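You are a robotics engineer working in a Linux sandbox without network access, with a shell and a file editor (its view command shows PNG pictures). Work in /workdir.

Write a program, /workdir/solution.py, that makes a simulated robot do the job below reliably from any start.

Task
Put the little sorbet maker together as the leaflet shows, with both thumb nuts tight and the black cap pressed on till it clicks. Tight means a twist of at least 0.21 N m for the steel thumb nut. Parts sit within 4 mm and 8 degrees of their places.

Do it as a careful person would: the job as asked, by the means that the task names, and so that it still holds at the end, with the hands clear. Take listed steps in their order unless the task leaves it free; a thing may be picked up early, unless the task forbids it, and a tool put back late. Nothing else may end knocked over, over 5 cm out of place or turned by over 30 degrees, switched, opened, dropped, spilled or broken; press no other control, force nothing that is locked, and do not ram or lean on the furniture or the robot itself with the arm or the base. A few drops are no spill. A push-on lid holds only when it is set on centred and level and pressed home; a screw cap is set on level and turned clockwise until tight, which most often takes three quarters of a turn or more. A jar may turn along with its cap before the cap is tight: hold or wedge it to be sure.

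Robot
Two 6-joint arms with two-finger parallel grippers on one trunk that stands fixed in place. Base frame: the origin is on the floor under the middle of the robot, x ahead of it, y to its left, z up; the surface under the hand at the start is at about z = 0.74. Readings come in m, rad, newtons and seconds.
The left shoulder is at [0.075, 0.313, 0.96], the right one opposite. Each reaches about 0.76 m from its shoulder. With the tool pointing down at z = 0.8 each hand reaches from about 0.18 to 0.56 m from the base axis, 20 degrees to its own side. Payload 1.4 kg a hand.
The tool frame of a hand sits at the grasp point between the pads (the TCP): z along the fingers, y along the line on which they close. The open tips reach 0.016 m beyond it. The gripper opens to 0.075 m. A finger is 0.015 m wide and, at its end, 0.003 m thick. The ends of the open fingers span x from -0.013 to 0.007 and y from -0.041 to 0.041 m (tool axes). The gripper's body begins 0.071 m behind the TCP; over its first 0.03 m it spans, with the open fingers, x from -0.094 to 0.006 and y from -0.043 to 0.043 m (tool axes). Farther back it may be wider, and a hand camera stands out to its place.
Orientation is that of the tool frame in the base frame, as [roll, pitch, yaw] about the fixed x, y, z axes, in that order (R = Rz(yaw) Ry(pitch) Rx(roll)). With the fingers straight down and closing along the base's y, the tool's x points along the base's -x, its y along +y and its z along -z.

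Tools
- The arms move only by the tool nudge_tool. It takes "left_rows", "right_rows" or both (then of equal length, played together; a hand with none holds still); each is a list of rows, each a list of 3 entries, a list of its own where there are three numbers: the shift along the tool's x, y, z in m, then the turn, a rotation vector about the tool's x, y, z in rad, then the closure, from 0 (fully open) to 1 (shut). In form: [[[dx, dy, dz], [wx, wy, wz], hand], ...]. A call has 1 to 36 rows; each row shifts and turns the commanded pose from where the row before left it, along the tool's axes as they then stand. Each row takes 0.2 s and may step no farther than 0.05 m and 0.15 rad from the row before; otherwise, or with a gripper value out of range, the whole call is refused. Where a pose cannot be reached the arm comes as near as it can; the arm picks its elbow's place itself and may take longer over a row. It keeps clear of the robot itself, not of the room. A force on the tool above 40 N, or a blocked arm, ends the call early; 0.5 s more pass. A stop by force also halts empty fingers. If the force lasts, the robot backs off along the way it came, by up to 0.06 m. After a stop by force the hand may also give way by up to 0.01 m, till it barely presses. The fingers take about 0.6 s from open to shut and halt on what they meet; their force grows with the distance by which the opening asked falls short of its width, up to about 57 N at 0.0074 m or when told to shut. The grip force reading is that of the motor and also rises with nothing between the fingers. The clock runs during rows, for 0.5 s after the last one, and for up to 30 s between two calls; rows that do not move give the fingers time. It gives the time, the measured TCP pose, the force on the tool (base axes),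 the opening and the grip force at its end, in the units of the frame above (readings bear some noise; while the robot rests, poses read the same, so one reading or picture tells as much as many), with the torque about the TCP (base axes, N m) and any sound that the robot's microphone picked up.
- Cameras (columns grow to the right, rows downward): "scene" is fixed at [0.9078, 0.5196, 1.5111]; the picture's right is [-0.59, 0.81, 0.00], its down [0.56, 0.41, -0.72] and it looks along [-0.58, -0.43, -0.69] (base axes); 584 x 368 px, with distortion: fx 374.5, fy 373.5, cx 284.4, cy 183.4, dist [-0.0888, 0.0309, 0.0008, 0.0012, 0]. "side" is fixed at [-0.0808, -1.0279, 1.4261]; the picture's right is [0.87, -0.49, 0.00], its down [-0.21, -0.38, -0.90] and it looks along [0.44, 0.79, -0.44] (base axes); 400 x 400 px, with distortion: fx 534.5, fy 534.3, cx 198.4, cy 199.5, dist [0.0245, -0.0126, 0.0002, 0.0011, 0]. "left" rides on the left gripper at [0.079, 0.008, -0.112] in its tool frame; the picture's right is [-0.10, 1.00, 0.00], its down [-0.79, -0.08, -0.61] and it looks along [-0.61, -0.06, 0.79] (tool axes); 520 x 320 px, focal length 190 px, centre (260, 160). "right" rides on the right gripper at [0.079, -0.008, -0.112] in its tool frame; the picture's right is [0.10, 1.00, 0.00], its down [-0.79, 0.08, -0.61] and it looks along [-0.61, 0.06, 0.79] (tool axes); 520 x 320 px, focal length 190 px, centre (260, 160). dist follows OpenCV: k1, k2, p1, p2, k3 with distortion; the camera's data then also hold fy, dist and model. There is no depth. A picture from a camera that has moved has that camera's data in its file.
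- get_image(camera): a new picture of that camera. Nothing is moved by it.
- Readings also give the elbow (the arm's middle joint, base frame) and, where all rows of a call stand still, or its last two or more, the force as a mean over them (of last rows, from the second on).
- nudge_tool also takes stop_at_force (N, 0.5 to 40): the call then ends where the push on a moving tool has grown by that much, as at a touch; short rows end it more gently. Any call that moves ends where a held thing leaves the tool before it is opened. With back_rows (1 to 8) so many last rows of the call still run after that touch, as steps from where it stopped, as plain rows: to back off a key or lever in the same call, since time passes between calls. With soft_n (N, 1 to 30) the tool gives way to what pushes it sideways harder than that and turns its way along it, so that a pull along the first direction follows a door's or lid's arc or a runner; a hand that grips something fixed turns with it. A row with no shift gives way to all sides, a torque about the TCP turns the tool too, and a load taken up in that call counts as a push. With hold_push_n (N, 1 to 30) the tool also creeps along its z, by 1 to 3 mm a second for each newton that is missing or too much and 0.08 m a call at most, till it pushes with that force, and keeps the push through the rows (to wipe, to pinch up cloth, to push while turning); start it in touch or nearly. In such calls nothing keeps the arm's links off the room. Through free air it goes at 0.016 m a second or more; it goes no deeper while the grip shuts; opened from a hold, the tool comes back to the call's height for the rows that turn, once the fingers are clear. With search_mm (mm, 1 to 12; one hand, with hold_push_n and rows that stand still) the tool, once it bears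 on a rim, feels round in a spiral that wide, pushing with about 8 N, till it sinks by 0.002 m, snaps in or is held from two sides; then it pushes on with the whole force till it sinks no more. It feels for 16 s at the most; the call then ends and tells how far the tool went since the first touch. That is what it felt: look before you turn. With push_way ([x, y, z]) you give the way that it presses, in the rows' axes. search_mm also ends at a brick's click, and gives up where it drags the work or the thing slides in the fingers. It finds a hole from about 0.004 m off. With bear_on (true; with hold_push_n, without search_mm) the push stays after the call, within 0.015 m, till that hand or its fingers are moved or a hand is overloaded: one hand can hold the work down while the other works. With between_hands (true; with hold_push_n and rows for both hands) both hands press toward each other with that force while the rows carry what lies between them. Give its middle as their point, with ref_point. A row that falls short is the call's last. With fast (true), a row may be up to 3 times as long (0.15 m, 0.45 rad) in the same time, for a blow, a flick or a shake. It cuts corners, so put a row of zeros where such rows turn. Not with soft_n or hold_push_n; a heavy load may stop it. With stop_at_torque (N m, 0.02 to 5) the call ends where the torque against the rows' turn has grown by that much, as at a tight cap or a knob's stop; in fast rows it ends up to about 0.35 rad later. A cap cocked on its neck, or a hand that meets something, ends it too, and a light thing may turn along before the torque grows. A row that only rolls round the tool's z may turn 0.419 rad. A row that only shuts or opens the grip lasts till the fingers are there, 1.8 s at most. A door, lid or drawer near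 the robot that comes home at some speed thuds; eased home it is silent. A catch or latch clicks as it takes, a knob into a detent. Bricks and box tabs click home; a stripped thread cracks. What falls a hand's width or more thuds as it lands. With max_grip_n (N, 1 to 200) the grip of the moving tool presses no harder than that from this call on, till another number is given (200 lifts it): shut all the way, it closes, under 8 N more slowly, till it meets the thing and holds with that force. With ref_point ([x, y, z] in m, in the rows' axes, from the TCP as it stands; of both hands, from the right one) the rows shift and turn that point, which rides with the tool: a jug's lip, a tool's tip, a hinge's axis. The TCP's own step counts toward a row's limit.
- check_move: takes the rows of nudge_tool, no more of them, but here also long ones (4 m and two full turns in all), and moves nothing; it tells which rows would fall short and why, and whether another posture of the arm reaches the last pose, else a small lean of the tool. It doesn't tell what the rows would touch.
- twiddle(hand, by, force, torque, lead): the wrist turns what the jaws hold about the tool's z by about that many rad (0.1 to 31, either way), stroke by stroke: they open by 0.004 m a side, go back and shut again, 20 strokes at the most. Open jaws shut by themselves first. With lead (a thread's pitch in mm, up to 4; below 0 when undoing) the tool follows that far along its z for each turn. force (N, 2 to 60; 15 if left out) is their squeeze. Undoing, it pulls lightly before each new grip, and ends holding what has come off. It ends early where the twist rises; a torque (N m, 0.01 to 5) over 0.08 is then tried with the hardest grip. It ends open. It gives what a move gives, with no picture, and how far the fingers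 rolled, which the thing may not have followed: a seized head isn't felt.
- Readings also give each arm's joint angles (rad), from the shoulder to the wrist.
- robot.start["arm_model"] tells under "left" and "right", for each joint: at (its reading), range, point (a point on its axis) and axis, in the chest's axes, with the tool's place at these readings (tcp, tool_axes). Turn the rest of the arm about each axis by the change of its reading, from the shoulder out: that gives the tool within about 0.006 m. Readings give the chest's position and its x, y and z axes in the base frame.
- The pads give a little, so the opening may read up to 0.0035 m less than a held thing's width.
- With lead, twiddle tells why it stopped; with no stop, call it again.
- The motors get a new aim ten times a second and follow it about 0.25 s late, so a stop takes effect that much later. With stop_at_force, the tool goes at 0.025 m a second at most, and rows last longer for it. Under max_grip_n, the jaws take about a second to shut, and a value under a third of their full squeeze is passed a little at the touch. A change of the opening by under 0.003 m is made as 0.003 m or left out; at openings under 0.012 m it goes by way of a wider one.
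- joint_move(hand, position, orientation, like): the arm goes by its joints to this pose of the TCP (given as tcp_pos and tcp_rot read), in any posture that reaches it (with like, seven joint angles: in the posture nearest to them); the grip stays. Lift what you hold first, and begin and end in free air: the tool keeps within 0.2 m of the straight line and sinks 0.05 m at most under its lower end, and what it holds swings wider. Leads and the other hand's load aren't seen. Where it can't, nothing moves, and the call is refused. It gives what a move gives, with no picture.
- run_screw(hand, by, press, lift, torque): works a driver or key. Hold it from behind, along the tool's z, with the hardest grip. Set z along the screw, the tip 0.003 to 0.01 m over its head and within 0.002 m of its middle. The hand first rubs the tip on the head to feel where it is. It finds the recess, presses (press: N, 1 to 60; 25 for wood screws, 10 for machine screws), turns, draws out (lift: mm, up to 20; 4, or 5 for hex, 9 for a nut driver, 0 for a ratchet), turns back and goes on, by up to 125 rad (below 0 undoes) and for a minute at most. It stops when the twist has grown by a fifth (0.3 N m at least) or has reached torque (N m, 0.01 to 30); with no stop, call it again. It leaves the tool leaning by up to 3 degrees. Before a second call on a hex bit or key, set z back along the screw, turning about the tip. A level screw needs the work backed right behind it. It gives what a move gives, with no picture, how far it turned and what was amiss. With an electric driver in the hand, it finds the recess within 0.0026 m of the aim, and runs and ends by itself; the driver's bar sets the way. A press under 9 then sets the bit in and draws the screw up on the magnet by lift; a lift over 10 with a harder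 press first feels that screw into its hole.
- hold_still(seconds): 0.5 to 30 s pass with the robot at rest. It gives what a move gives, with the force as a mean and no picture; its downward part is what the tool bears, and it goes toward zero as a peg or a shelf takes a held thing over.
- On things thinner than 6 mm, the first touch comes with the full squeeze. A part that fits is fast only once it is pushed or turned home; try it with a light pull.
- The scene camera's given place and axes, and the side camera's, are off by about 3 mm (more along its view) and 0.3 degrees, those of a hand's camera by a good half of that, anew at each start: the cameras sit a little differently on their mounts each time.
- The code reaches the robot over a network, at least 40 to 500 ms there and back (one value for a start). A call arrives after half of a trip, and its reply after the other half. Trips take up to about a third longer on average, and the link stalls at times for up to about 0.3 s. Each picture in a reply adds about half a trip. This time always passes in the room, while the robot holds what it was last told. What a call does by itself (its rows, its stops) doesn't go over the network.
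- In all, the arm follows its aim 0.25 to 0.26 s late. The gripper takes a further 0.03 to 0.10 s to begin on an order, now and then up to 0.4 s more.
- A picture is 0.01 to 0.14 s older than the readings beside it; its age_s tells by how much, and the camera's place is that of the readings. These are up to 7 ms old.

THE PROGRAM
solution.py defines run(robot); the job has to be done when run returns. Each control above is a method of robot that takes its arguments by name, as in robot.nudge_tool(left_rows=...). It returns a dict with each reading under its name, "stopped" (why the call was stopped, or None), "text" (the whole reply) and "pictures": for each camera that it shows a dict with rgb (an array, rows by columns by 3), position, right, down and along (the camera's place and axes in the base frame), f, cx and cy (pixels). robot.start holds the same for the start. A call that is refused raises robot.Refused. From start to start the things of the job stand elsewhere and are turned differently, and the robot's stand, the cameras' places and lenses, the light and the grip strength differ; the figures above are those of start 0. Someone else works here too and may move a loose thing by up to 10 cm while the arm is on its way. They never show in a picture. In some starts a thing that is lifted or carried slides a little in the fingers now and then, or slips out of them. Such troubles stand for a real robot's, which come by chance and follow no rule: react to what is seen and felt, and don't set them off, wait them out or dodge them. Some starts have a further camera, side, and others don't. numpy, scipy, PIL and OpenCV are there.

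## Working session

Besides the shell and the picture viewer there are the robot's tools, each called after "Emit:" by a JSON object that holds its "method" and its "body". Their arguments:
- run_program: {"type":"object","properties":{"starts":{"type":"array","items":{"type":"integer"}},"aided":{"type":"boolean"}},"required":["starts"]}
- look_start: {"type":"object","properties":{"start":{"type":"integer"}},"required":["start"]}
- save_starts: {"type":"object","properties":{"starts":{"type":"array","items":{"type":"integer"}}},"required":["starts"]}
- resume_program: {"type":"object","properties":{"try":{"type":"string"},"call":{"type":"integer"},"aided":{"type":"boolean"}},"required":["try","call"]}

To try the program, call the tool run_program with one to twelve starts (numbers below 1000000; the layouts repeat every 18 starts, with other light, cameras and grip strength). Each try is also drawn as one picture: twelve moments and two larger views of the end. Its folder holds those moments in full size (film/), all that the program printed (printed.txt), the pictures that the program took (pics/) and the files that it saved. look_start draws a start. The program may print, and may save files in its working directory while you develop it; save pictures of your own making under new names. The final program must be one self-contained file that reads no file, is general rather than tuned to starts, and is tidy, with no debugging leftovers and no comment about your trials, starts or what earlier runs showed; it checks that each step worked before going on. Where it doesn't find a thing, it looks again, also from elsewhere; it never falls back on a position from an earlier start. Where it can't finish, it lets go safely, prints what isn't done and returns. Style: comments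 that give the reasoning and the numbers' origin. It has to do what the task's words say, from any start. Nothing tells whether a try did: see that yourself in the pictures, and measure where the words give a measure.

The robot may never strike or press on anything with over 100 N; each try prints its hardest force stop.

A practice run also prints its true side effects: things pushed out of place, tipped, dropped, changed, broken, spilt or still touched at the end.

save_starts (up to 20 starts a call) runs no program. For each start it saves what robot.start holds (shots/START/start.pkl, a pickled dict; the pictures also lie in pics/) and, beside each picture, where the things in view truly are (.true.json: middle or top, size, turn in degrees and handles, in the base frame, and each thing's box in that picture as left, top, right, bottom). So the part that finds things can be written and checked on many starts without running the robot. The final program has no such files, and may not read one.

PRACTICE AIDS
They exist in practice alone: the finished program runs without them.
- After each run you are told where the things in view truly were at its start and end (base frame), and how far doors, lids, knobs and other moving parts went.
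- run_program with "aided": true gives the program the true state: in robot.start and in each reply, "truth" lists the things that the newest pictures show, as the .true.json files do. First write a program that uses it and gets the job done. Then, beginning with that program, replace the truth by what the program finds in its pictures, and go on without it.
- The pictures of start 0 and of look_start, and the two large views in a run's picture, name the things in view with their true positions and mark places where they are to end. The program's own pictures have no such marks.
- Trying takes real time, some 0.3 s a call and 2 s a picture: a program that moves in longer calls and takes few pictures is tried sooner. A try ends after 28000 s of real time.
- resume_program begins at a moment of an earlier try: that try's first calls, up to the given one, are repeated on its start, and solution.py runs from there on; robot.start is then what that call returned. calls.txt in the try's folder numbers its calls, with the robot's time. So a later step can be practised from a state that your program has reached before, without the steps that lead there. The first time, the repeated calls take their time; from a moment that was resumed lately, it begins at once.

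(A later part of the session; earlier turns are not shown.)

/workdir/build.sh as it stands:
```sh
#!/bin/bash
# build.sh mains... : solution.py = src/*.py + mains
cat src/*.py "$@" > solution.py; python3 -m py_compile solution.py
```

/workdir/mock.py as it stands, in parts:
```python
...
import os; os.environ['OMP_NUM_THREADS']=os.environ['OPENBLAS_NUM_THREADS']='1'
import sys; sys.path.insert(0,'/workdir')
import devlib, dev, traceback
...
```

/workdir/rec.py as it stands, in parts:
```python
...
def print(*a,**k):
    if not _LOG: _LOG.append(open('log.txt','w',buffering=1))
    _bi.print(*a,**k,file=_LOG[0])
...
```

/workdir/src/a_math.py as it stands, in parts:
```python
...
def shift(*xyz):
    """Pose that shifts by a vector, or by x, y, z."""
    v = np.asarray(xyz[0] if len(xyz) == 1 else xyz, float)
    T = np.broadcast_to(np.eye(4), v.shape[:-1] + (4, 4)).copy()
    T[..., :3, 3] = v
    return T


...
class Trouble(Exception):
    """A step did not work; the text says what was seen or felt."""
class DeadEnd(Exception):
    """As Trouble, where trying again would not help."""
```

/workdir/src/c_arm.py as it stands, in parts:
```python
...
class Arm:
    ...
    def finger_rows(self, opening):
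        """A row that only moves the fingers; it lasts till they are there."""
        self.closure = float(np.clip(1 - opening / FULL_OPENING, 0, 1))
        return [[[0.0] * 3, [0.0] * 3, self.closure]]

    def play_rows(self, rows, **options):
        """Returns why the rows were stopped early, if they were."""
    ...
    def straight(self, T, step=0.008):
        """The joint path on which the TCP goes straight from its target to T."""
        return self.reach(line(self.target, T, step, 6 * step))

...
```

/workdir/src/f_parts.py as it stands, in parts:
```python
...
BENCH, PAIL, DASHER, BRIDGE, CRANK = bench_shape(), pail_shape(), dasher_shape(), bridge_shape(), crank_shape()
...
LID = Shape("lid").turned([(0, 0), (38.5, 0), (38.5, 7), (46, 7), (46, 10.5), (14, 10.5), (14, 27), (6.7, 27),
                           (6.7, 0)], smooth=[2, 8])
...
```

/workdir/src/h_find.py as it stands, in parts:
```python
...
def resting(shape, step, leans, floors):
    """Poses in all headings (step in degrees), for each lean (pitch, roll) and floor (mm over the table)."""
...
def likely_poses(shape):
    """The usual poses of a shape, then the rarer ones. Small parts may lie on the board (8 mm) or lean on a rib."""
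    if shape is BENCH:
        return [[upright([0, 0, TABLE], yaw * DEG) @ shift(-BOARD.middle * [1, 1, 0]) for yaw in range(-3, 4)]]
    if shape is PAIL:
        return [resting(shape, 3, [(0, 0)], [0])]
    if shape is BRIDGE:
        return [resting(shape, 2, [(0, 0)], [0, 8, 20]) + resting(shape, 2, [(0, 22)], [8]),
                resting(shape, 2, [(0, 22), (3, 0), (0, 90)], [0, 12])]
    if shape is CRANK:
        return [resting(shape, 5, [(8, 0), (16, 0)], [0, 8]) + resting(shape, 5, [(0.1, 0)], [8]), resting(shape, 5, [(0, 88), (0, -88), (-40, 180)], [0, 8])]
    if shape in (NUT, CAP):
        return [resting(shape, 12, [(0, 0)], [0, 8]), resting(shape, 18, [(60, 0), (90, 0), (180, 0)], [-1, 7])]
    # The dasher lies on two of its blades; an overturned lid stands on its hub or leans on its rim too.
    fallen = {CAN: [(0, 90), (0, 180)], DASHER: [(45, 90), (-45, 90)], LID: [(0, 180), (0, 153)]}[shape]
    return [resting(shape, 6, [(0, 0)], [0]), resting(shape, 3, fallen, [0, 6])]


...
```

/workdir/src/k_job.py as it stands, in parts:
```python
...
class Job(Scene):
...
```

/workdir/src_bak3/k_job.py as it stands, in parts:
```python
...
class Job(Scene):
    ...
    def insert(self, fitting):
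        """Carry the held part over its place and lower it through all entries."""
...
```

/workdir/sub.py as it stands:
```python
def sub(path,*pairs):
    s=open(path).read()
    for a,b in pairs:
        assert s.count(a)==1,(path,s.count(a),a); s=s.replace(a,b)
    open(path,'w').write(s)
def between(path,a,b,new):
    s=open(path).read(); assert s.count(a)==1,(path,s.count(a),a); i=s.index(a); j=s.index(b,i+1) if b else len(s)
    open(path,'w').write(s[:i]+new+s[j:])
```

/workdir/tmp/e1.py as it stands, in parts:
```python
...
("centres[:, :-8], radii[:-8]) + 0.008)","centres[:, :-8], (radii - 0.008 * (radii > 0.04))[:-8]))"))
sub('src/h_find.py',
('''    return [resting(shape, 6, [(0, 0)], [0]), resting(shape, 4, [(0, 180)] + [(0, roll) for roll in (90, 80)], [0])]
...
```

```bash
cd /workdir; python3 - <<'E'
import sys; sys.path.insert(0,'/workdir')
from sub import sub
sub('src/h_find.py',("DASHER: [(45, 90), (-45, 90)], LID: [(0, 180), (0, 153)]}[shape]","DASHER: [(roll, 90) for roll in (35, 45, 55, -35, -45, -55)],\n              LID: [(0, 180), (0, 153)]}[shape]"),
("resting(shape, 3, fallen, [0, 6])","resting(shape, 3, fallen, [0, 4])"))
E
./build.sh rec.py; timeout 570 python3 mock.py 0 1 2 3 4 5 6 7 8 9 10 11 12 13 | cut -c1-260
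```

```text
 0 can 38 | dasher 85 | lid 131 | bridge 180 | nut 429 | nut 675 | crank 722 | cap 830 calls 299 rows 3235 pics 79 cpu 68
 1 can 43 | dasher 98 | lid 148 | bridge 201 | nut 446 | nut 728 | crank 774 | cap 873 calls 332 rows 3359 pics 79 cpu 61
 2 can 74 | dasher 127 | lid 190 | bridge 242 | nut 483 | nut 773 | crank 813 | cap 925 calls 348 rows 3570 pics 82 cpu 66
 3 can 40 | dasher 89 | lid 146 | bridge 200 | nut 458 | nut 689 | crank 760 | cap 851 calls 308 rows 3311 pics 81 cpu 87
 4 can 37 | dasher 82 | lid 143 | bridge 197 | nut 445 | nut 691 | crank 730 | cap 841 calls 299 rows 3290 pics 79 cpu 86
 5 can 37 | dasher 84 | lid 138 | bridge 192 | nut 454 | nut 683 | crank 722 | cap 822 calls 300 rows 3193 pics 79 cpu 60
 6 can 39 | dasher 88 | lid 145 | bridge 199 | nut 444 | nut 690 | crank 777 | cap 885 calls 315 rows 3462 pics 81 cpu 76
 7 can 44 | dasher 102 | lid 148 | bridge 196 | nut 425 | nut 670 | crank 719 | cap 823 calls 296 rows 3210 pics 79 cpu 61
 8 can 39 | dasher 88 | lid 133 | bridge 186 | nut 421 | nut 670 | crank 714 | cap 819 calls 293 rows 3194 pics 79 cpu 64
 9 can 42 | dasher 95 | lid 144 | bridge 193 | nut 439 | nut 675 | crank 723 | cap 821 calls 293 rows 3215 pics 79 cpu 67
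10 can 38 | dasher 86 | lid 147 | bridge 202 | nut 444 | nut 679 | crank 718 | cap 823 calls 286 rows 3251 pics 79 cpu 59
11 can 37 | dasher 83 | lid 131 | bridge 185 | nut 434 | nut 727 | crank 770 | cap 868 calls 333 rows 3330 pics 79 cpu 54
12 can 37 | dasher 85 | lid 135 | bridge 183 | nut 404 | nut 691 | crank 735 | cap 843 calls 332 rows 3203 pics 79 cpu 60
13 can 38 | dasher 86 | lid 138 | bridge 196 | nut 448 | nut 696 | crank 745 | cap 853 calls 312 rows 3321 pics 79 cpu 60
```

```bash
cd /workdir; cat > drop2.py <<'E'

_SAB={0:dict(can=['low']),1:dict(dasher=['high']),2:dict(can=['low'],dasher=['high']),4:dict(dasher=['high']),5:dict(can=['low']),7:dict(can=['high']),8:dict(dasher=['high']),9:dict(can=['low'],dasher=['high'])}
_PAILS={0: [0.402, -0.028], 1: [0.484, -0.027], 2: [0.486, 0.09], 3: [0.415, -0.084], 4: [0.398, 0.059], 5: [0.398, -0.053], 6: [0.447, -0.12], 7: [0.461, 0.059], 8: [0.353, 0.059], 9: [0.322, -0.036], 10: [0.406, -0.141], 11: [0.468, 0.008], 12: [0.479, 0.015], 13: [0.511, -0.005], 14: [0.421, 0.014], 15: [0.478, 0.012], 16: [0.418, -0.176], 17: [0.452, 0.017]}
_drops={}
_run=run
def run(robot):
    global _drops
    c=[t for t in robot.start["truth"] if t["name"]=="little sorbet pail"][0]["centre"]
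    L=min(_PAILS,key=lambda s:np.hypot(_PAILS[s][0]-c[0],_PAILS[s][1]-c[1]))
    _drops=_SAB.get(L,{}); print("layout",L,_drops)
    _run(robot)
_take,_do,_back=Job.take,Job.do,Job.back_off
def take(self,move,step):
    _take(self,move,step); arm=move.arm
    if _drops.get(step.shape.name):
        how=_drops[step.shape.name].pop(0); print('SABOTAGE',how)
        if how=='high': arm.run(arm.straight(shift(0,0,.06)@arm.target))
        arm.held,held=None,arm.held
        arm.play_rows(arm.finger_rows(arm.opening+.022)+arm.finger_rows(arm.opening+.022)*2+arm.finger_rows(0)); arm.held=held
        raise Trouble('sabotage')
def do(self,step):
    if step.shape is LID or step.shape is DASHER and 'dasher' not in _drops: raise DeadEnd('test over')
    _do(self,step)
_n=[0]
def back_off(self):
    _back(self); _n[0]+=1
    if _n[0]>7: raise DeadEnd('too many')
Job.take,Job.do,Job.back_off=take,do,back_off
E
./build.sh rec.py drop2.py
```

```text
(no output)
```

Emit:
{"method": "run_program", "body": {"starts": [108,109,110,112,113,115,116,117], "aided": true}}

```text
start 108: the program ran to its end; ended at 268 s after 117 calls; force stops 0; side effects: none; picture: runs/026_start108/film.png
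truly, at the start (base frame, m): little sorbet pail middle [0.402, -0.028, 0.838], turned 167.0 degrees; little cream can middle [0.459, -0.221, 0.807], turned -76.0 degrees; little dasher middle [0.48, -0.342, 0.838], turned 96.0 degrees; can lid middle [0.323, -0.235, 0.753], turned 81.0 degrees; iron bridge middle [0.518, 0.274, 0.766], turned -90.0 degrees; little crank middle [0.394, 0.426, 0.769], turned -178.0 degrees; steel thumb nut middle [0.444, 0.323, 0.757], turned 94.0 degrees; steel thumb nut middle [0.345, 0.334, 0.752], turned -86.0 degrees; shaft cap middle [0.309, 0.197, 0.75], turned 62.0 degrees; brass column middle [0.368, 0.495, 0.79], turned -90.0 degrees; roof knob middle [0.368, 0.54, 0.763], turned -90.0 degrees; feeder flower middle [0.368, 0.58, 0.763], turned -90.0 degrees; feeder flower middle [0.368, 0.625, 0.763], turned -90.0 degrees; feeder flower middle [0.368, 0.67, 0.763], turned -90.0 degrees; feeder flower middle [0.368, 0.715, 0.763], turned -90.0 degrees; feeder roof middle [0.488, 0.533, 0.757], turned -90.0 degrees
truly, at the end (base frame, m): little sorbet pail middle [0.402, -0.028, 0.838], turned 167.0 degrees; little cream can middle [0.402, -0.028, 0.821], turned -2.0 degrees; little dasher middle [0.48, -0.342, 0.838], turned 96.0 degrees; can lid middle [0.323, -0.235, 0.753], turned 81.0 degrees; iron bridge middle [0.518, 0.274, 0.766], turned -90.0 degrees; little crank middle [0.394, 0.426, 0.769], turned -178.0 degrees; steel thumb nut middle [0.444, 0.323, 0.757], turned 94.0 degrees; steel thumb nut middle [0.345, 0.334, 0.752], turned -86.0 degrees; shaft cap middle [0.309, 0.197, 0.75], turned 62.0 degrees; brass column middle [0.368, 0.495, 0.79], turned -90.0 degrees; feeder flower middle [0.368, 0.58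, 0.763], turned -90.0 degrees; roof knob middle [0.368, 0.54, 0.763], turned -90.0 degrees; feeder flower middle [0.368, 0.625, 0.763], turned -90.0 degrees; feeder flower middle [0.368, 0.67, 0.763], turned -90.0 degrees; feeder flower middle [0.368, 0.715, 0.763], turned -90.0 degrees; feeder roof middle [0.488, 0.533, 0.757], turned -90.0 degrees
== end t 268.0 calls 117 real 624 cpu 69 rss 382
Trouble: sabotage t 157.1
Stopped, as test over. Not done: the dasher in the can; the lid on the can; the bridge on the studs; the first nut tight; the second nut tight; the cr

start 109: the program ran to its end; ended at 627 s after 165 calls; force stops 0; side effects: none; picture: runs/026_start109/film.png
truly, at the start (base frame, m): little sorbet pail middle [0.484, -0.027, 0.838], turned -6.0 degrees; little cream can middle [0.568, -0.229, 0.807], turned -98.0 degrees; little dasher middle [0.448, -0.298, 0.838], turned -99.0 degrees; can lid middle [0.436, -0.186, 0.753], turned -89.0 degrees; iron bridge middle [0.565, 0.277, 0.766], turned -90.0 degrees; little crank middle [0.374, 0.142, 0.769], turned -40.0 degrees; steel thumb nut middle [0.353, 0.234, 0.749], turned 141.0 degrees; steel thumb nut middle [0.473, 0.279, 0.757], turned -106.0 degrees; shaft cap middle [0.476, 0.205, 0.758], turned -140.0 degrees; brass column middle [0.418, 0.495, 0.79], turned -90.0 degrees; roof knob middle [0.418, 0.54, 0.763], turned -90.0 degrees; feeder flower middle [0.418, 0.58, 0.763], turned -90.0 degrees; feeder flower middle [0.418, 0.625, 0.763], turned -90.0 degrees; feeder flower middle [0.418, 0.67, 0.763], turned -90.0 degrees; feeder flower middle [0.418, 0.715, 0.763], turned -90.0 degrees; feeder roof middle [0.538, 0.533, 0.757], turned -90.0 degrees
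truly, at the end (base frame, m): little sorbet pail middle [0.484, -0.027, 0.838], turned -6.0 degrees; little cream can middle [0.484, -0.025, 0.821], turned -30.0 degrees; little dasher middle [0.577, -0.333, 0.776], turned -111.0 degrees; can lid middle [0.436, -0.186, 0.753], turned -89.0 degrees; iron bridge middle [0.565, 0.277, 0.766], turned -90.0 degrees; little crank middle [0.374, 0.142, 0.769], turned -40.0 degrees; steel thumb nut middle [0.353, 0.234, 0.749], turned 141.0 degrees; steel thumb nut middle [0.473, 0.279, 0.757], turned -106.0 degrees; shaft cap middle [0.476, 0.205, 0.758], turned -140.0 degrees; brass column middle [0.418, 0.495, 0.79], turned -90.0 degrees; feeder flower middle [0.418, 0.58, 0.763], turned -90.0 degrees; roof knob middle [0.418, 0.54, 0.763], turned -90.0 degrees; feeder flower middle [0.418, 0.625, 0.763], turned -90.0 degrees; feeder flower middle [0.418, 0.67, 0.763], turned -90.0 degrees; feeder flower middle [0.418, 0.715, 0.763], turned -90.0 degrees; feeder roof middle [0.538, 0.533, 0.757], turned -90.0 degrees
== end t 625.6 calls 165 real 1180 cpu 179 rss 388
Trouble: sabotage t 256.8
[21]Stopped, as no way was found to take the dasher. Not done: the dasher in the can; the lid on the can; the bridge on the studs; the first nut tight

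start 110: the program ran to its end; ended at 437 s after 184 calls; force stops 0; side effects: none; picture: runs/026_start110/film.png
truly, at the start (base frame, m): little sorbet pail middle [0.486, 0.09, 0.838], turned 164.0 degrees; little cream can middle [0.502, -0.145, 0.807], turned 38.0 degrees; little dasher middle [0.466, -0.273, 0.838], turned -10.0 degrees; can lid middle [0.36, -0.144, 0.753], turned -115.0 degrees; iron bridge middle [0.569, 0.331, 0.766], turned -94.0 degrees; little crank middle [0.349, 0.365, 0.769], turned -44.0 degrees; steel thumb nut middle [0.456, 0.276, 0.757], turned 142.0 degrees; steel thumb nut middle [0.51, 0.265, 0.757], turned -159.0 degrees; shaft cap middle [0.517, 0.366, 0.758], turned -71.0 degrees; jalousie leaflet middle [0.731, -0.157, 0.873], turned 90.0 degrees; brass column middle [0.418, 0.545, 0.79], turned -90.0 degrees; roof knob middle [0.418, 0.59, 0.763], turned -90.0 degrees
truly, at the end (base frame, m): little sorbet pail middle [0.486, 0.09, 0.838], turned 164.0 degrees; little cream can middle [0.486, 0.089, 0.821], turned 39.0 degrees; little dasher middle [0.487, 0.091, 0.856], turned -16.0 degrees; can lid middle [0.36, -0.144, 0.753], turned -115.0 degrees; iron bridge middle [0.569, 0.331, 0.766], turned -94.0 degrees; little crank middle [0.349, 0.365, 0.769], turned -44.0 degrees; steel thumb nut middle [0.456, 0.276, 0.757], turned 142.0 degrees; steel thumb nut middle [0.51, 0.265, 0.757], turned -159.0 degrees; shaft cap middle [0.517, 0.366, 0.758], turned -71.0 degrees; brass column middle [0.418, 0.545, 0.79], turned -90.0 degrees; roof knob middle [0.418, 0.59, 0.763], turned -90.0 degrees; feeder flower middle [0.418, 0.63, 0.763], turned -90.0 degrees; feeder flower middle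 [0.418, 0.675, 0.763], turned -90.0 degrees; feeder flower middle [0.418, 0.72, 0.763], turned -90.0 degrees; feeder flower middle [0.418, 0.765, 0.763], turned -90.0 degrees; feeder roof middle [0.538, 0.583, 0.757], turned -90.0 degrees
== end t 436.6 calls 184 real 910 cpu 74 rss 388
Trouble: sabotage t 162.6
Trouble: sabotage t 318.0
Stopped, as test over. Not done: the lid on the can; the bridge on the studs; the first nut tight; the second nut tight; the crank on the shaft; the c

start 112: the program ran to its end; ended at 872 s after 234 calls; force stops 0; side effects: none; picture: runs/026_start112/film.png
truly, at the start (base frame, m): little sorbet pail middle [0.398, 0.059, 0.838], turned 106.0 degrees; little cream can middle [0.498, -0.168, 0.807], turned 70.0 degrees; little dasher middle [0.526, -0.321, 0.838], turned 83.0 degrees; can lid middle [0.371, -0.191, 0.753], turned 97.0 degrees; iron bridge middle [0.548, 0.273, 0.766], turned -89.0 degrees; little crank middle [0.469, 0.314, 0.777], turned 63.0 degrees; steel thumb nut middle [0.587, -0.007, 0.749], turned 71.0 degrees; steel thumb nut middle [0.599, 0.069, 0.749], turned -145.0 degrees; shaft cap middle [0.368, 0.218, 0.75], turned 6.0 degrees; brass column middle [0.418, 0.495, 0.79], turned -90.0 degrees
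truly, at the end (base frame, m): little sorbet pail middle [0.398, 0.059, 0.838], turned 106.0 degrees; little cream can middle [0.399, 0.059, 0.821], turned 106.0 degrees; little dasher middle [0.548, -0.182, 0.776], turned -97.0 degrees; can lid middle [0.371, -0.191, 0.753], turned 97.0 degrees; iron bridge middle [0.548, 0.273, 0.766], turned -89.0 degrees; little crank middle [0.469, 0.314, 0.777], turned 63.0 degrees; steel thumb nut middle [0.587, -0.007, 0.749], turned 71.0 degrees; steel thumb nut middle [0.599, 0.069, 0.749], turned -145.0 degrees; shaft cap middle [0.368, 0.218, 0.75], turned 6.0 degrees; brass column middle [0.418, 0.495, 0.79], turned -90.0 degrees; feeder flower middle [0.418, 0.58, 0.763], turned -90.0 degrees; roof knob middle [0.418, 0.54, 0.763], turned -90.0 degrees; feeder flower middle [0.418, 0.625, 0.763], turned -90.0 degrees; feeder flower middle [0.418, 0.67, 0.763], turned -90.0 degrees; feeder roof middle [0.538, 0.533, 0.757], turned -90.0 degrees
== end t 871.1 calls 234 real 1550 cpu 278 rss 431
Trouble: sabotage t 276.4
[23]Stopped, as the dasher is nowhere to be seen. Not done: the dasher in the can; the lid on the can; the bridge on the studs; the first nut tight; t

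start 113: the program ran to its end; ended at 265 s after 122 calls; force stops 0; side effects: none; picture: runs/026_start113/film.png
truly, at the start (base frame, m): little sorbet pail middle [0.398, -0.053, 0.838], turned -87.0 degrees; little cream can middle [0.426, -0.233, 0.807], turned -91.0 degrees; little dasher middle [0.405, -0.379, 0.838], turned 13.0 degrees; can lid middle [0.281, -0.301, 0.753], turned -33.0 degrees; iron bridge middle [0.475, 0.228, 0.766], turned -90.0 degrees; little crank middle [0.281, 0.355, 0.769], turned 48.0 degrees; steel thumb nut middle [0.362, 0.172, 0.757], turned 132.0 degrees; steel thumb nut middle [0.261, 0.049, 0.749], turned -44.0 degrees; shaft cap middle [0.355, 0.29, 0.758], turned -61.0 degrees; brass column middle [0.318, 0.445, 0.79], turned -90.0 degrees; sorbet maker leaflet middle [0.629, 0.167, 0.873], turned -90.0 degrees; roof knob middle [0.318, 0.49, 0.763], turned -90.0 degrees; feeder flower middle [0.318, 0.53, 0.763], turned -90.0 degrees; feeder roof middle [0.438, 0.483, 0.757], turned -90.0 degrees
truly, at the end (base frame, m): little sorbet pail middle [0.398, -0.053, 0.838], turned -87.0 degrees; little cream can middle [0.397, -0.053, 0.821], turned -106.0 degrees; little dasher middle [0.405, -0.379, 0.838], turned 13.0 degrees; can lid middle [0.281, -0.301, 0.753], turned -33.0 degrees; iron bridge middle [0.475, 0.228, 0.766], turned -90.0 degrees; little crank middle [0.281, 0.355, 0.769], turned 48.0 degrees; steel thumb nut middle [0.362, 0.172, 0.757], turned 132.0 degrees; steel thumb nut middle [0.261, 0.049, 0.749], turned -44.0 degrees; shaft cap middle [0.355, 0.29, 0.758], turned -61.0 degrees; brass column middle [0.318, 0.445, 0.79], turned -90.0 degrees; roof knob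 middle [0.318, 0.49, 0.763], turned -90.0 degrees; feeder roof middle [0.438, 0.483, 0.757], turned -90.0 degrees
== end t 265.2 calls 122 real 660 cpu 90 rss 378
Trouble: sabotage t 153.0
Stopped, as test over. Not done: the dasher in the can; the lid on the can; the bridge on the studs; the first nut tight; the second nut tight; the cr

start 115: the program ran to its end; ended at 323 s after 143 calls; force stops 0; side effects: none; picture: runs/026_start115/film.png
truly, at the start (base frame, m): little sorbet pail middle [0.461, 0.059, 0.838], turned -93.0 degrees; little cream can middle [0.501, -0.175, 0.807], turned -82.0 degrees; little dasher middle [0.348, -0.221, 0.838], turned 116.0 degrees; can lid middle [0.283, 0.035, 0.753], turned -25.0 degrees; iron bridge middle [0.515, 0.327, 0.766], turned -90.0 degrees; little crank middle [0.295, 0.231, 0.769], turned -92.0 degrees; steel thumb nut middle [0.466, 0.337, 0.757], turned 135.0 degrees; steel thumb nut middle [0.314, 0.408, 0.749], turned -43.0 degrees; shaft cap middle [0.299, 0.136, 0.75], turned 161.0 degrees; brass column middle [0.368, 0.545, 0.79], turned -90.0 degrees; sorbet maker leaflet middle [0.679, 0.267, 0.873], turned -90.0 degrees; roof knob middle [0.368, 0.59, 0.763], turned -90.0 degrees; feeder flower middle [0.368, 0.63, 0.763], turned -90.0 degrees
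truly, at the end (base frame, m): little sorbet pail middle [0.461, 0.059, 0.838], turned -93.0 degrees; little cream can middle [0.462, 0.061, 0.821], turned -58.0 degrees; little dasher middle [0.348, -0.221, 0.838], turned 116.0 degrees; can lid middle [0.283, 0.035, 0.753], turned -25.0 degrees; iron bridge middle [0.515, 0.327, 0.766], turned -90.0 degrees; little crank middle [0.295, 0.231, 0.769], turned -92.0 degrees; steel thumb nut middle [0.466, 0.337, 0.757], turned 135.0 degrees; steel thumb nut middle [0.314, 0.408, 0.749], turned -43.0 degrees; shaft cap middle [0.299, 0.136, 0.75], turned 161.0 degrees; brass column middle [0.368, 0.545, 0.79], turned -90.0 degrees; roof knob middle [0.368, 0.59, 0.763], turned -90.0 degrees; feeder flower middle [0.368, 0.63, 0.763], turned -90.0 degrees; feeder flower middle [0.368, 0.675, 0.763], turned -90.0 degrees; feeder flower middle [0.368, 0.72, 0.763], turned -90.0 degrees; feeder flower middle [0.368, 0.765, 0.763], turned -90.0 degrees; feeder roof middle [0.488, 0.583, 0.757], turned -90.0 degrees
== end t 322.4 calls 143 real 689 cpu 67 rss 377
[3]Trouble: the can is not where it was t 145.3
[9]Trouble: the left arm cannot reach where it has to go t 208.2
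Trouble: the left arm cannot reach where it has to go t 227.7
Stopped, as test over. Not done: the dasher in the can; the lid on the can; the bridge on the studs; the first nut tight; the second nut tight; the cr

start 116: the program ran to its end; ended at 353 s after 145 calls; force stops 0; side effects: none; picture: runs/026_start116/film.png
truly, at the start (base frame, m): little sorbet pail middle [0.353, 0.059, 0.838], turned -34.0 degrees; little cream can middle [0.482, -0.187, 0.807], turned -112.0 degrees; little dasher middle [0.447, -0.311, 0.838], turned 89.0 degrees; can lid middle [0.341, -0.195, 0.753], turned -2.0 degrees; iron bridge middle [0.492, 0.329, 0.765], turned -102.0 degrees; little crank middle [0.361, 0.444, 0.774], turned 179.0 degrees; steel thumb nut middle [0.293, 0.285, 0.749], turned -138.0 degrees; steel thumb nut middle [0.371, 0.497, 0.749], turned -137.0 degrees; shaft cap middle [0.393, 0.253, 0.758], turned 100.0 degrees; jalousie leaflet middle [0.681, -0.157, 0.873], turned 90.0 degrees; brass column middle [0.368, 0.545, 0.79], turned -90.0 degrees; roof knob middle [0.368, 0.59, 0.763], turned -90.0 degrees; sorbet maker leaflet middle [0.679, 0.267, 0.873], turned -90.0 degrees; feeder flower middle [0.368, 0.63, 0.763], turned -90.0 degrees
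truly, at the end (base frame, m): little sorbet pail middle [0.353, 0.059, 0.838], turned -34.0 degrees; little cream can middle [0.353, 0.06, 0.821], turned -40.0 degrees; little dasher middle [0.353, 0.062, 0.856], turned 146.0 degrees; can lid middle [0.341, -0.195, 0.753], turned -2.0 degrees; iron bridge middle [0.492, 0.329, 0.765], turned -102.0 degrees; little crank middle [0.361, 0.444, 0.774], turned 179.0 degrees; steel thumb nut middle [0.293, 0.285, 0.749], turned -138.0 degrees; steel thumb nut middle [0.371, 0.497, 0.749], turned -137.0 degrees; shaft cap middle [0.393, 0.253, 0.758], turned 100.0 degrees; brass column middle [0.368, 0.545, 0.79], turned -90.0 degrees; roof knob middle [0.368, 0.59, 0.763], turned -90.0 degrees; feeder flower middle [0.368, 0.63, 0.763], turned -90.0 degrees; feeder flower middle [0.368, 0.675, 0.763], turned -90.0 degrees; feeder roof middle [0.488, 0.583, 0.757], turned -90.0 degrees
== end t 352.3 calls 145 real 750 cpu 61 rss 375
Trouble: sabotage t 236.4
Stopped, as test over. Not done: the lid on the can; the bridge on the studs; the first nut tight; the second nut tight; the crank on the shaft; the c

start 117: the program ran to its end; ended at 492 s after 162 calls; force stops 0; side effects: none; picture: runs/026_start117/film.png
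truly, at the start (base frame, m): little sorbet pail middle [0.322, -0.036, 0.838], turned 160.0 degrees; little cream can middle [0.446, -0.223, 0.807], turned -105.0 degrees; little dasher middle [0.339, -0.375, 0.838], turned -116.0 degrees; can lid middle [0.308, -0.221, 0.753], turned -98.0 degrees; iron bridge middle [0.465, 0.227, 0.766], turned -90.0 degrees; little crank middle [0.383, 0.176, 0.777], turned -27.0 degrees; steel thumb nut middle [0.387, 0.384, 0.749], turned 82.0 degrees; steel thumb nut middle [0.272, 0.243, 0.749], turned -100.0 degrees; shaft cap middle [0.499, 0.027, 0.75], turned -119.0 degrees; brass column middle [0.318, 0.445, 0.79], turned -90.0 degrees; sorbet maker leaflet middle [0.629, 0.167, 0.873], turned -90.0 degrees; jalousie leaflet middle [0.631, -0.257, 0.873], turned 90.0 degrees; roof knob middle [0.318, 0.49, 0.763], turned -90.0 degrees; feeder roof middle [0.438, 0.483, 0.757], turned -90.0 degrees; feeder flower middle [0.318, 0.53, 0.763], turned -90.0 degrees
truly, at the end (base frame, m): little sorbet pail middle [0.322, -0.036, 0.838], turned 160.0 degrees; little cream can middle [0.49, -0.11, 0.782], turned -18.0 degrees; little dasher middle [0.339, -0.375, 0.838], turned -116.0 degrees; can lid middle [0.308, -0.221, 0.753], turned -98.0 degrees; iron bridge middle [0.465, 0.227, 0.766], turned -90.0 degrees; little crank middle [0.383, 0.176, 0.777], turned -27.0 degrees; steel thumb nut middle [0.387, 0.384, 0.749], turned 82.0 degrees; steel thumb nut middle [0.272, 0.243, 0.749], turned -100.0 degrees; shaft cap middle [0.499, 0.027, 0.75], turned -119.0 degrees; feeder flower middle [0.318, 0.53, 0.763], turned -90.0 degrees; brass column middle [0.318, 0.445, 0.79], turned -90.0 degrees; feeder flower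 middle [0.318, 0.575, 0.763], turned -90.0 degrees; roof knob middle [0.318, 0.49, 0.763], turned -90.0 degrees; feeder flower middle [0.318, 0.62, 0.763], turned -90.0 degrees; feeder flower middle [0.318, 0.665, 0.763], turned -90.0 degrees; feeder roof middle [0.438, 0.483, 0.757], turned -90.0 degrees
== end t 491.8 calls 162 real 1084 cpu 123 rss 386
Trouble: sabotage t 154.4
Stopped, as no way was found to take the can. Not done: the can in the pail's ring; the dasher in the can; the lid on the can; the bridge on the studs
```

```bash
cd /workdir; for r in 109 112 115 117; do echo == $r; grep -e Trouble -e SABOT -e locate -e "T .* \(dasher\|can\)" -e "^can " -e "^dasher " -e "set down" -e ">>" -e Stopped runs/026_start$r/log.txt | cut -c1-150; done
```

```text
== 109
      T 6 can [0.568, -0.229, 0.807] -98.0 0 [0.74, 0.875]
      T 6 dasher [0.448, -0.298, 0.838] -99.0 0 [0.74, 0.936]
can [ 0.5636 -0.2248  0.7401] 2 0 0.53
dasher [ 0.4433 -0.2937  0.74  ] 81 0 0.68
can right 0.3 width 2.0 pitch 30 30 sweep 0 t 136.8
      T 65 can [0.435, -0.053, 1.023] -31.0 4 [0.952, 1.094]
      T 69 can [0.487, -0.021, 0.973] -30.0 5 [0.902, 1.044]
      T 73 can [0.484, -0.028, 0.842] -31.0 0 [0.774, 0.91]
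      T 81 can [0.484, -0.025, 0.821] -30.0 0 [0.754, 0.889]
dasher right 0.1 width 12.0 pitch 48 48 sweep 0 t 222.7
SABOTAGE high
   >> 256.8 None ['heard: thud'] ['heard']
Trouble: sabotage t 256.8
      T 105 dasher [0.577, -0.333, 0.776] -111.0 90 [0.74, 0.813]
  locate dasher 0.02 [32.9, -13.7, -73.9, -47.7, 1463.4, -973.5] 80 0.32414098111284206
[17]  locate dasher 0.13 [36.1, -1.3, -72.4, 102.8, 1606.7, -439.8] 91 0.37903273455081843
[18]  locate dasher 0.02 [36.1, 3.1, -60.9, 249.5, 1575.2, -311.5] 90 0.45291371941649766
[19]  locate dasher 0.2 [34.1, -6.8, -64.0, 103.3, 1611.9, -419.7] 91 0.38851736102404827
[20]  locate dasher 0.02 [37.1, 3.7, -61.2, 252.3, 1574.4, -310.3] 90 0.4663483793152285
[21]Stopped, as no way was found to take the dasher. Not done: the dasher in the can; the lid on the can; the bridge on the studs; the first nut tight
== 112
      T 6 can [0.498, -0.168, 0.807] 70.0 0 [0.74, 0.875]
      T 6 dasher [0.526, -0.321, 0.838] 83.0 0 [0.74, 0.936]
can [ 0.5148 -0.1701  0.7396] -2 0 0.52
dasher [ 0.5431 -0.3225  0.7401] 83 0 0.64
  locate nut 0.02 [0.1, -1.0, -0.3, -11.0, -1.3, -68.2] 1 0.7747868055528305
can right 0.3 width 2.0 pitch 30 30 sweep 0 t 174.5
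      T 74 can [0.404, 0.068, 1.031] 104.0 10 [0.954, 1.107]
      T 78 can [0.397, 0.062, 0.98] 104.0 2 [0.911, 1.05]
      T 82 can [0.402, 0.063, 0.843] 106.0 4 [0.772, 0.915]
      T 95 can [0.399, 0.059, 0.821] 106.0 0 [0.754, 0.889]
dasher right 0.1 width 12.0 pitch 54 54 sweep 0 t 245.0
SABOTAGE high
   >> 276.4 None ['heard: thud'] ['heard']
Trouble: sabotage t 276.4
      T 120 dasher [0.548, -0.182, 0.776] -97.0 90 [0.74, 0.813]
  locate dasher 0.02 [15.4, 140.0, -59.4, 1544.3, 599.2, -722.3] 92 0.30520404909636545
[18]  locate dasher 0.13 [5.2, 44.3, -68.0, -1480.0, 495.3, 295.4] 89 0.4042216955158957
[19]  locate dasher 0.02 [6.3, 40.8, -64.4, -1536.7, 370.4, 128.1] 90 0.42885344451037627
[20]  locate dasher 0.2 [-3.3, 41.8, -61.8, -1454.9, 664.5, 444.6] 90 0.35077921845112225
[21]  locate dasher 1.0 [-3.5, 41.9, -61.5, -1452.5, 667.8, 447.3] 90 0.348140347962218
[22]  locate dasher 1.0 [-3.5, 41.9, -61.5, -1452.5, 667.8, 447.3] 90 0.348140347962218
[23]Stopped, as the dasher is nowhere to be seen. Not done: the dasher in the can; the lid on the can; the bridge on the studs; the first nut tight; t
== 115
      T 6 can [0.501, -0.175, 0.807] -82.0 0 [0.74, 0.875]
      T 6 dasher [0.348, -0.221, 0.838] 116.0 0 [0.74, 0.936]
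can [ 0.5056 -0.1748  0.7401] -1 0 0.56
dasher [ 0.3526 -0.2194  0.7401] 116 0 0.68
can right 1.8 width 2.0 pitch 36 36 sweep 0 t 108.3
[2]      T 59 can [0.495, -0.105, 0.807] -87.0 0 [0.74, 0.875]
[3]Trouble: the can is not where it was t 145.3
  locate can 0.02 [-4.6, 70.6, 0.1, 0.8, -4.8, 20.2] 0 0.7737074066132662
[9]Trouble: the left arm cannot reach where it has to go t 208.2
can left 1.3 width 2.0 pitch 30 30 sweep 0 t 209.3
SABOTAGE high
Trouble: the left arm cannot reach where it has to go t 227.7
  set down [321.4, -120.0, 740.0] -15 0
      T 99 can [0.317, -0.123, 0.807] -101.0 0 [0.74, 0.875]
      T 111 can [0.464, 0.056, 1.027] -59.0 3 [0.958, 1.097]
      T 116 can [0.464, 0.061, 0.971] -58.0 2 [0.901, 1.04]
      T 120 can [0.462, 0.059, 0.845] -59.0 1 [0.777, 0.913]
      T 135 can [0.462, 0.061, 0.821] -58.0 0 [0.754, 0.889]
Stopped, as test over. Not done: the dasher in the can; the lid on the can; the bridge on the studs; the first nut tight; the second nut tight; the cr
== 117
      T 6 can [0.446, -0.223, 0.807] -105.0 0 [0.74, 0.875]
      T 6 dasher [0.339, -0.375, 0.838] -116.0 0 [0.74, 0.936]
can [ 0.4455 -0.2207  0.7396] -6 0 0.51
dasher [ 0.3397 -0.3732  0.7401] 64 0 0.65
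can right 0.2 width 2.0 pitch 30 30 sweep 0 t 109.8
SABOTAGE low
Trouble: sabotage t 154.4
      T 72 can [0.499, -0.111, 0.782] -16.0 90 [0.729, 0.835]
      T 77 can [0.501, -0.112, 0.782] -16.0 90 [0.728, 0.836]
      T 79 can [0.486, -0.108, 0.782] 164.0 90 [0.74, 0.824]
  locate can 0.02 [64.2, -89.7, 3.9, -71.2, -2132.3, -2171.1] 89 0.3090323994445619
[5]      T 83 can [0.43, -0.091, 0.782] 164.0 90 [0.734, 0.83]
      T 85 can [0.476, -0.105, 0.782] 164.0 90 [0.731, 0.833]
      T 88 can [0.434, -0.093, 0.782] 163.0 90 [0.731, 0.833]
      T 90 can [0.466, -0.102, 0.782] 163.0 90 [0.725, 0.839]
  locate can 0.13 [48.5, 179.1, -2.3, 1557.3, -267.4, -105.4] 91 0.3283088959633988
[6]      T 95 can [0.5, -0.113, 0.782] -17.0 90 [0.729, 0.835]
      T 100 can [0.471, -0.104, 0.782] 163.0 90 [0.727, 0.837]
      T 102 can [0.454, -0.099, 0.782] 163.0 90 [0.723, 0.841]
      T 104 can [0.452, -0.098, 0.782] 163.0 90 [0.723, 0.841]
      T 106 can [0.455, -0.099, 0.782] 163.0 90 [0.723, 0.841]
  locate can 0.2 [48.0, 179.2, -2.3, 1556.9, -271.5, -109.6] 91 0.29231439786812163
[7]      T 112 can [0.496, -0.112, 0.782] -17.0 90 [0.732, 0.832]
      T 116 can [0.499, -0.113, 0.782] -17.0 90 [0.729, 0.835]
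      T 118 can [0.469, -0.103, 0.782] 163.0 90 [0.726, 0.838]
      T 120 can [0.487, -0.109, 0.782] 163.0 90 [0.74, 0.824]
      T 122 can [0.432, -0.092, 0.782] 163.0 90 [0.732, 0.832]
      T 126 can [0.44, -0.094, 0.782] 163.0 90 [0.727, 0.837]
      T 129 can [0.472, -0.104, 0.782] 163.0 90 [0.727, 0.837]
      T 132 can [0.428, -0.09, 0.782] 163.0 90 [0.737, 0.827]
      T 134 can [0.459, -0.1, 0.782] 163.0 90 [0.723, 0.841]
      T 136 can [0.492, -0.11, 0.782] -17.0 90 [0.735, 0.829]
  locate can 1.0 [115.1, 550.0, -36.7, -147.4, 90.1, 96.6] 9 0.3810108693750319
[8]      T 140 can [0.444, -0.095, 0.782] 163.0 90 [0.725, 0.839]
      T 142 can [0.453, -0.098, 0.782] 163.0 90 [0.723, 0.841]
  locate can 0.02 [93.8, 597.0, 5.6, 1575.4, -39.6, 120.6] 91 0.48849711273208574
[9]      T 148 can [0.466, -0.102, 0.782] 162.0 90 [0.724, 0.84]
      T 150 can [0.453, -0.098, 0.782] 162.0 90 [0.723, 0.841]
      T 152 can [0.428, -0.09, 0.782] 162.0 90 [0.737, 0.828]
      T 157 can [0.482, -0.107, 0.782] 162.0 90 [0.735, 0.829]
Stopped, as no way was found to take the can. Not done: the can in the pail's ring; the dasher in the can; the lid on the can; the bridge on the studs
      T 161 can [0.502, -0.113, 0.782] -18.0 90 [0.728, 0.836]
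      T 162 can [0.496, -0.111, 0.782] -18.0 90 [0.732, 0.832]
```

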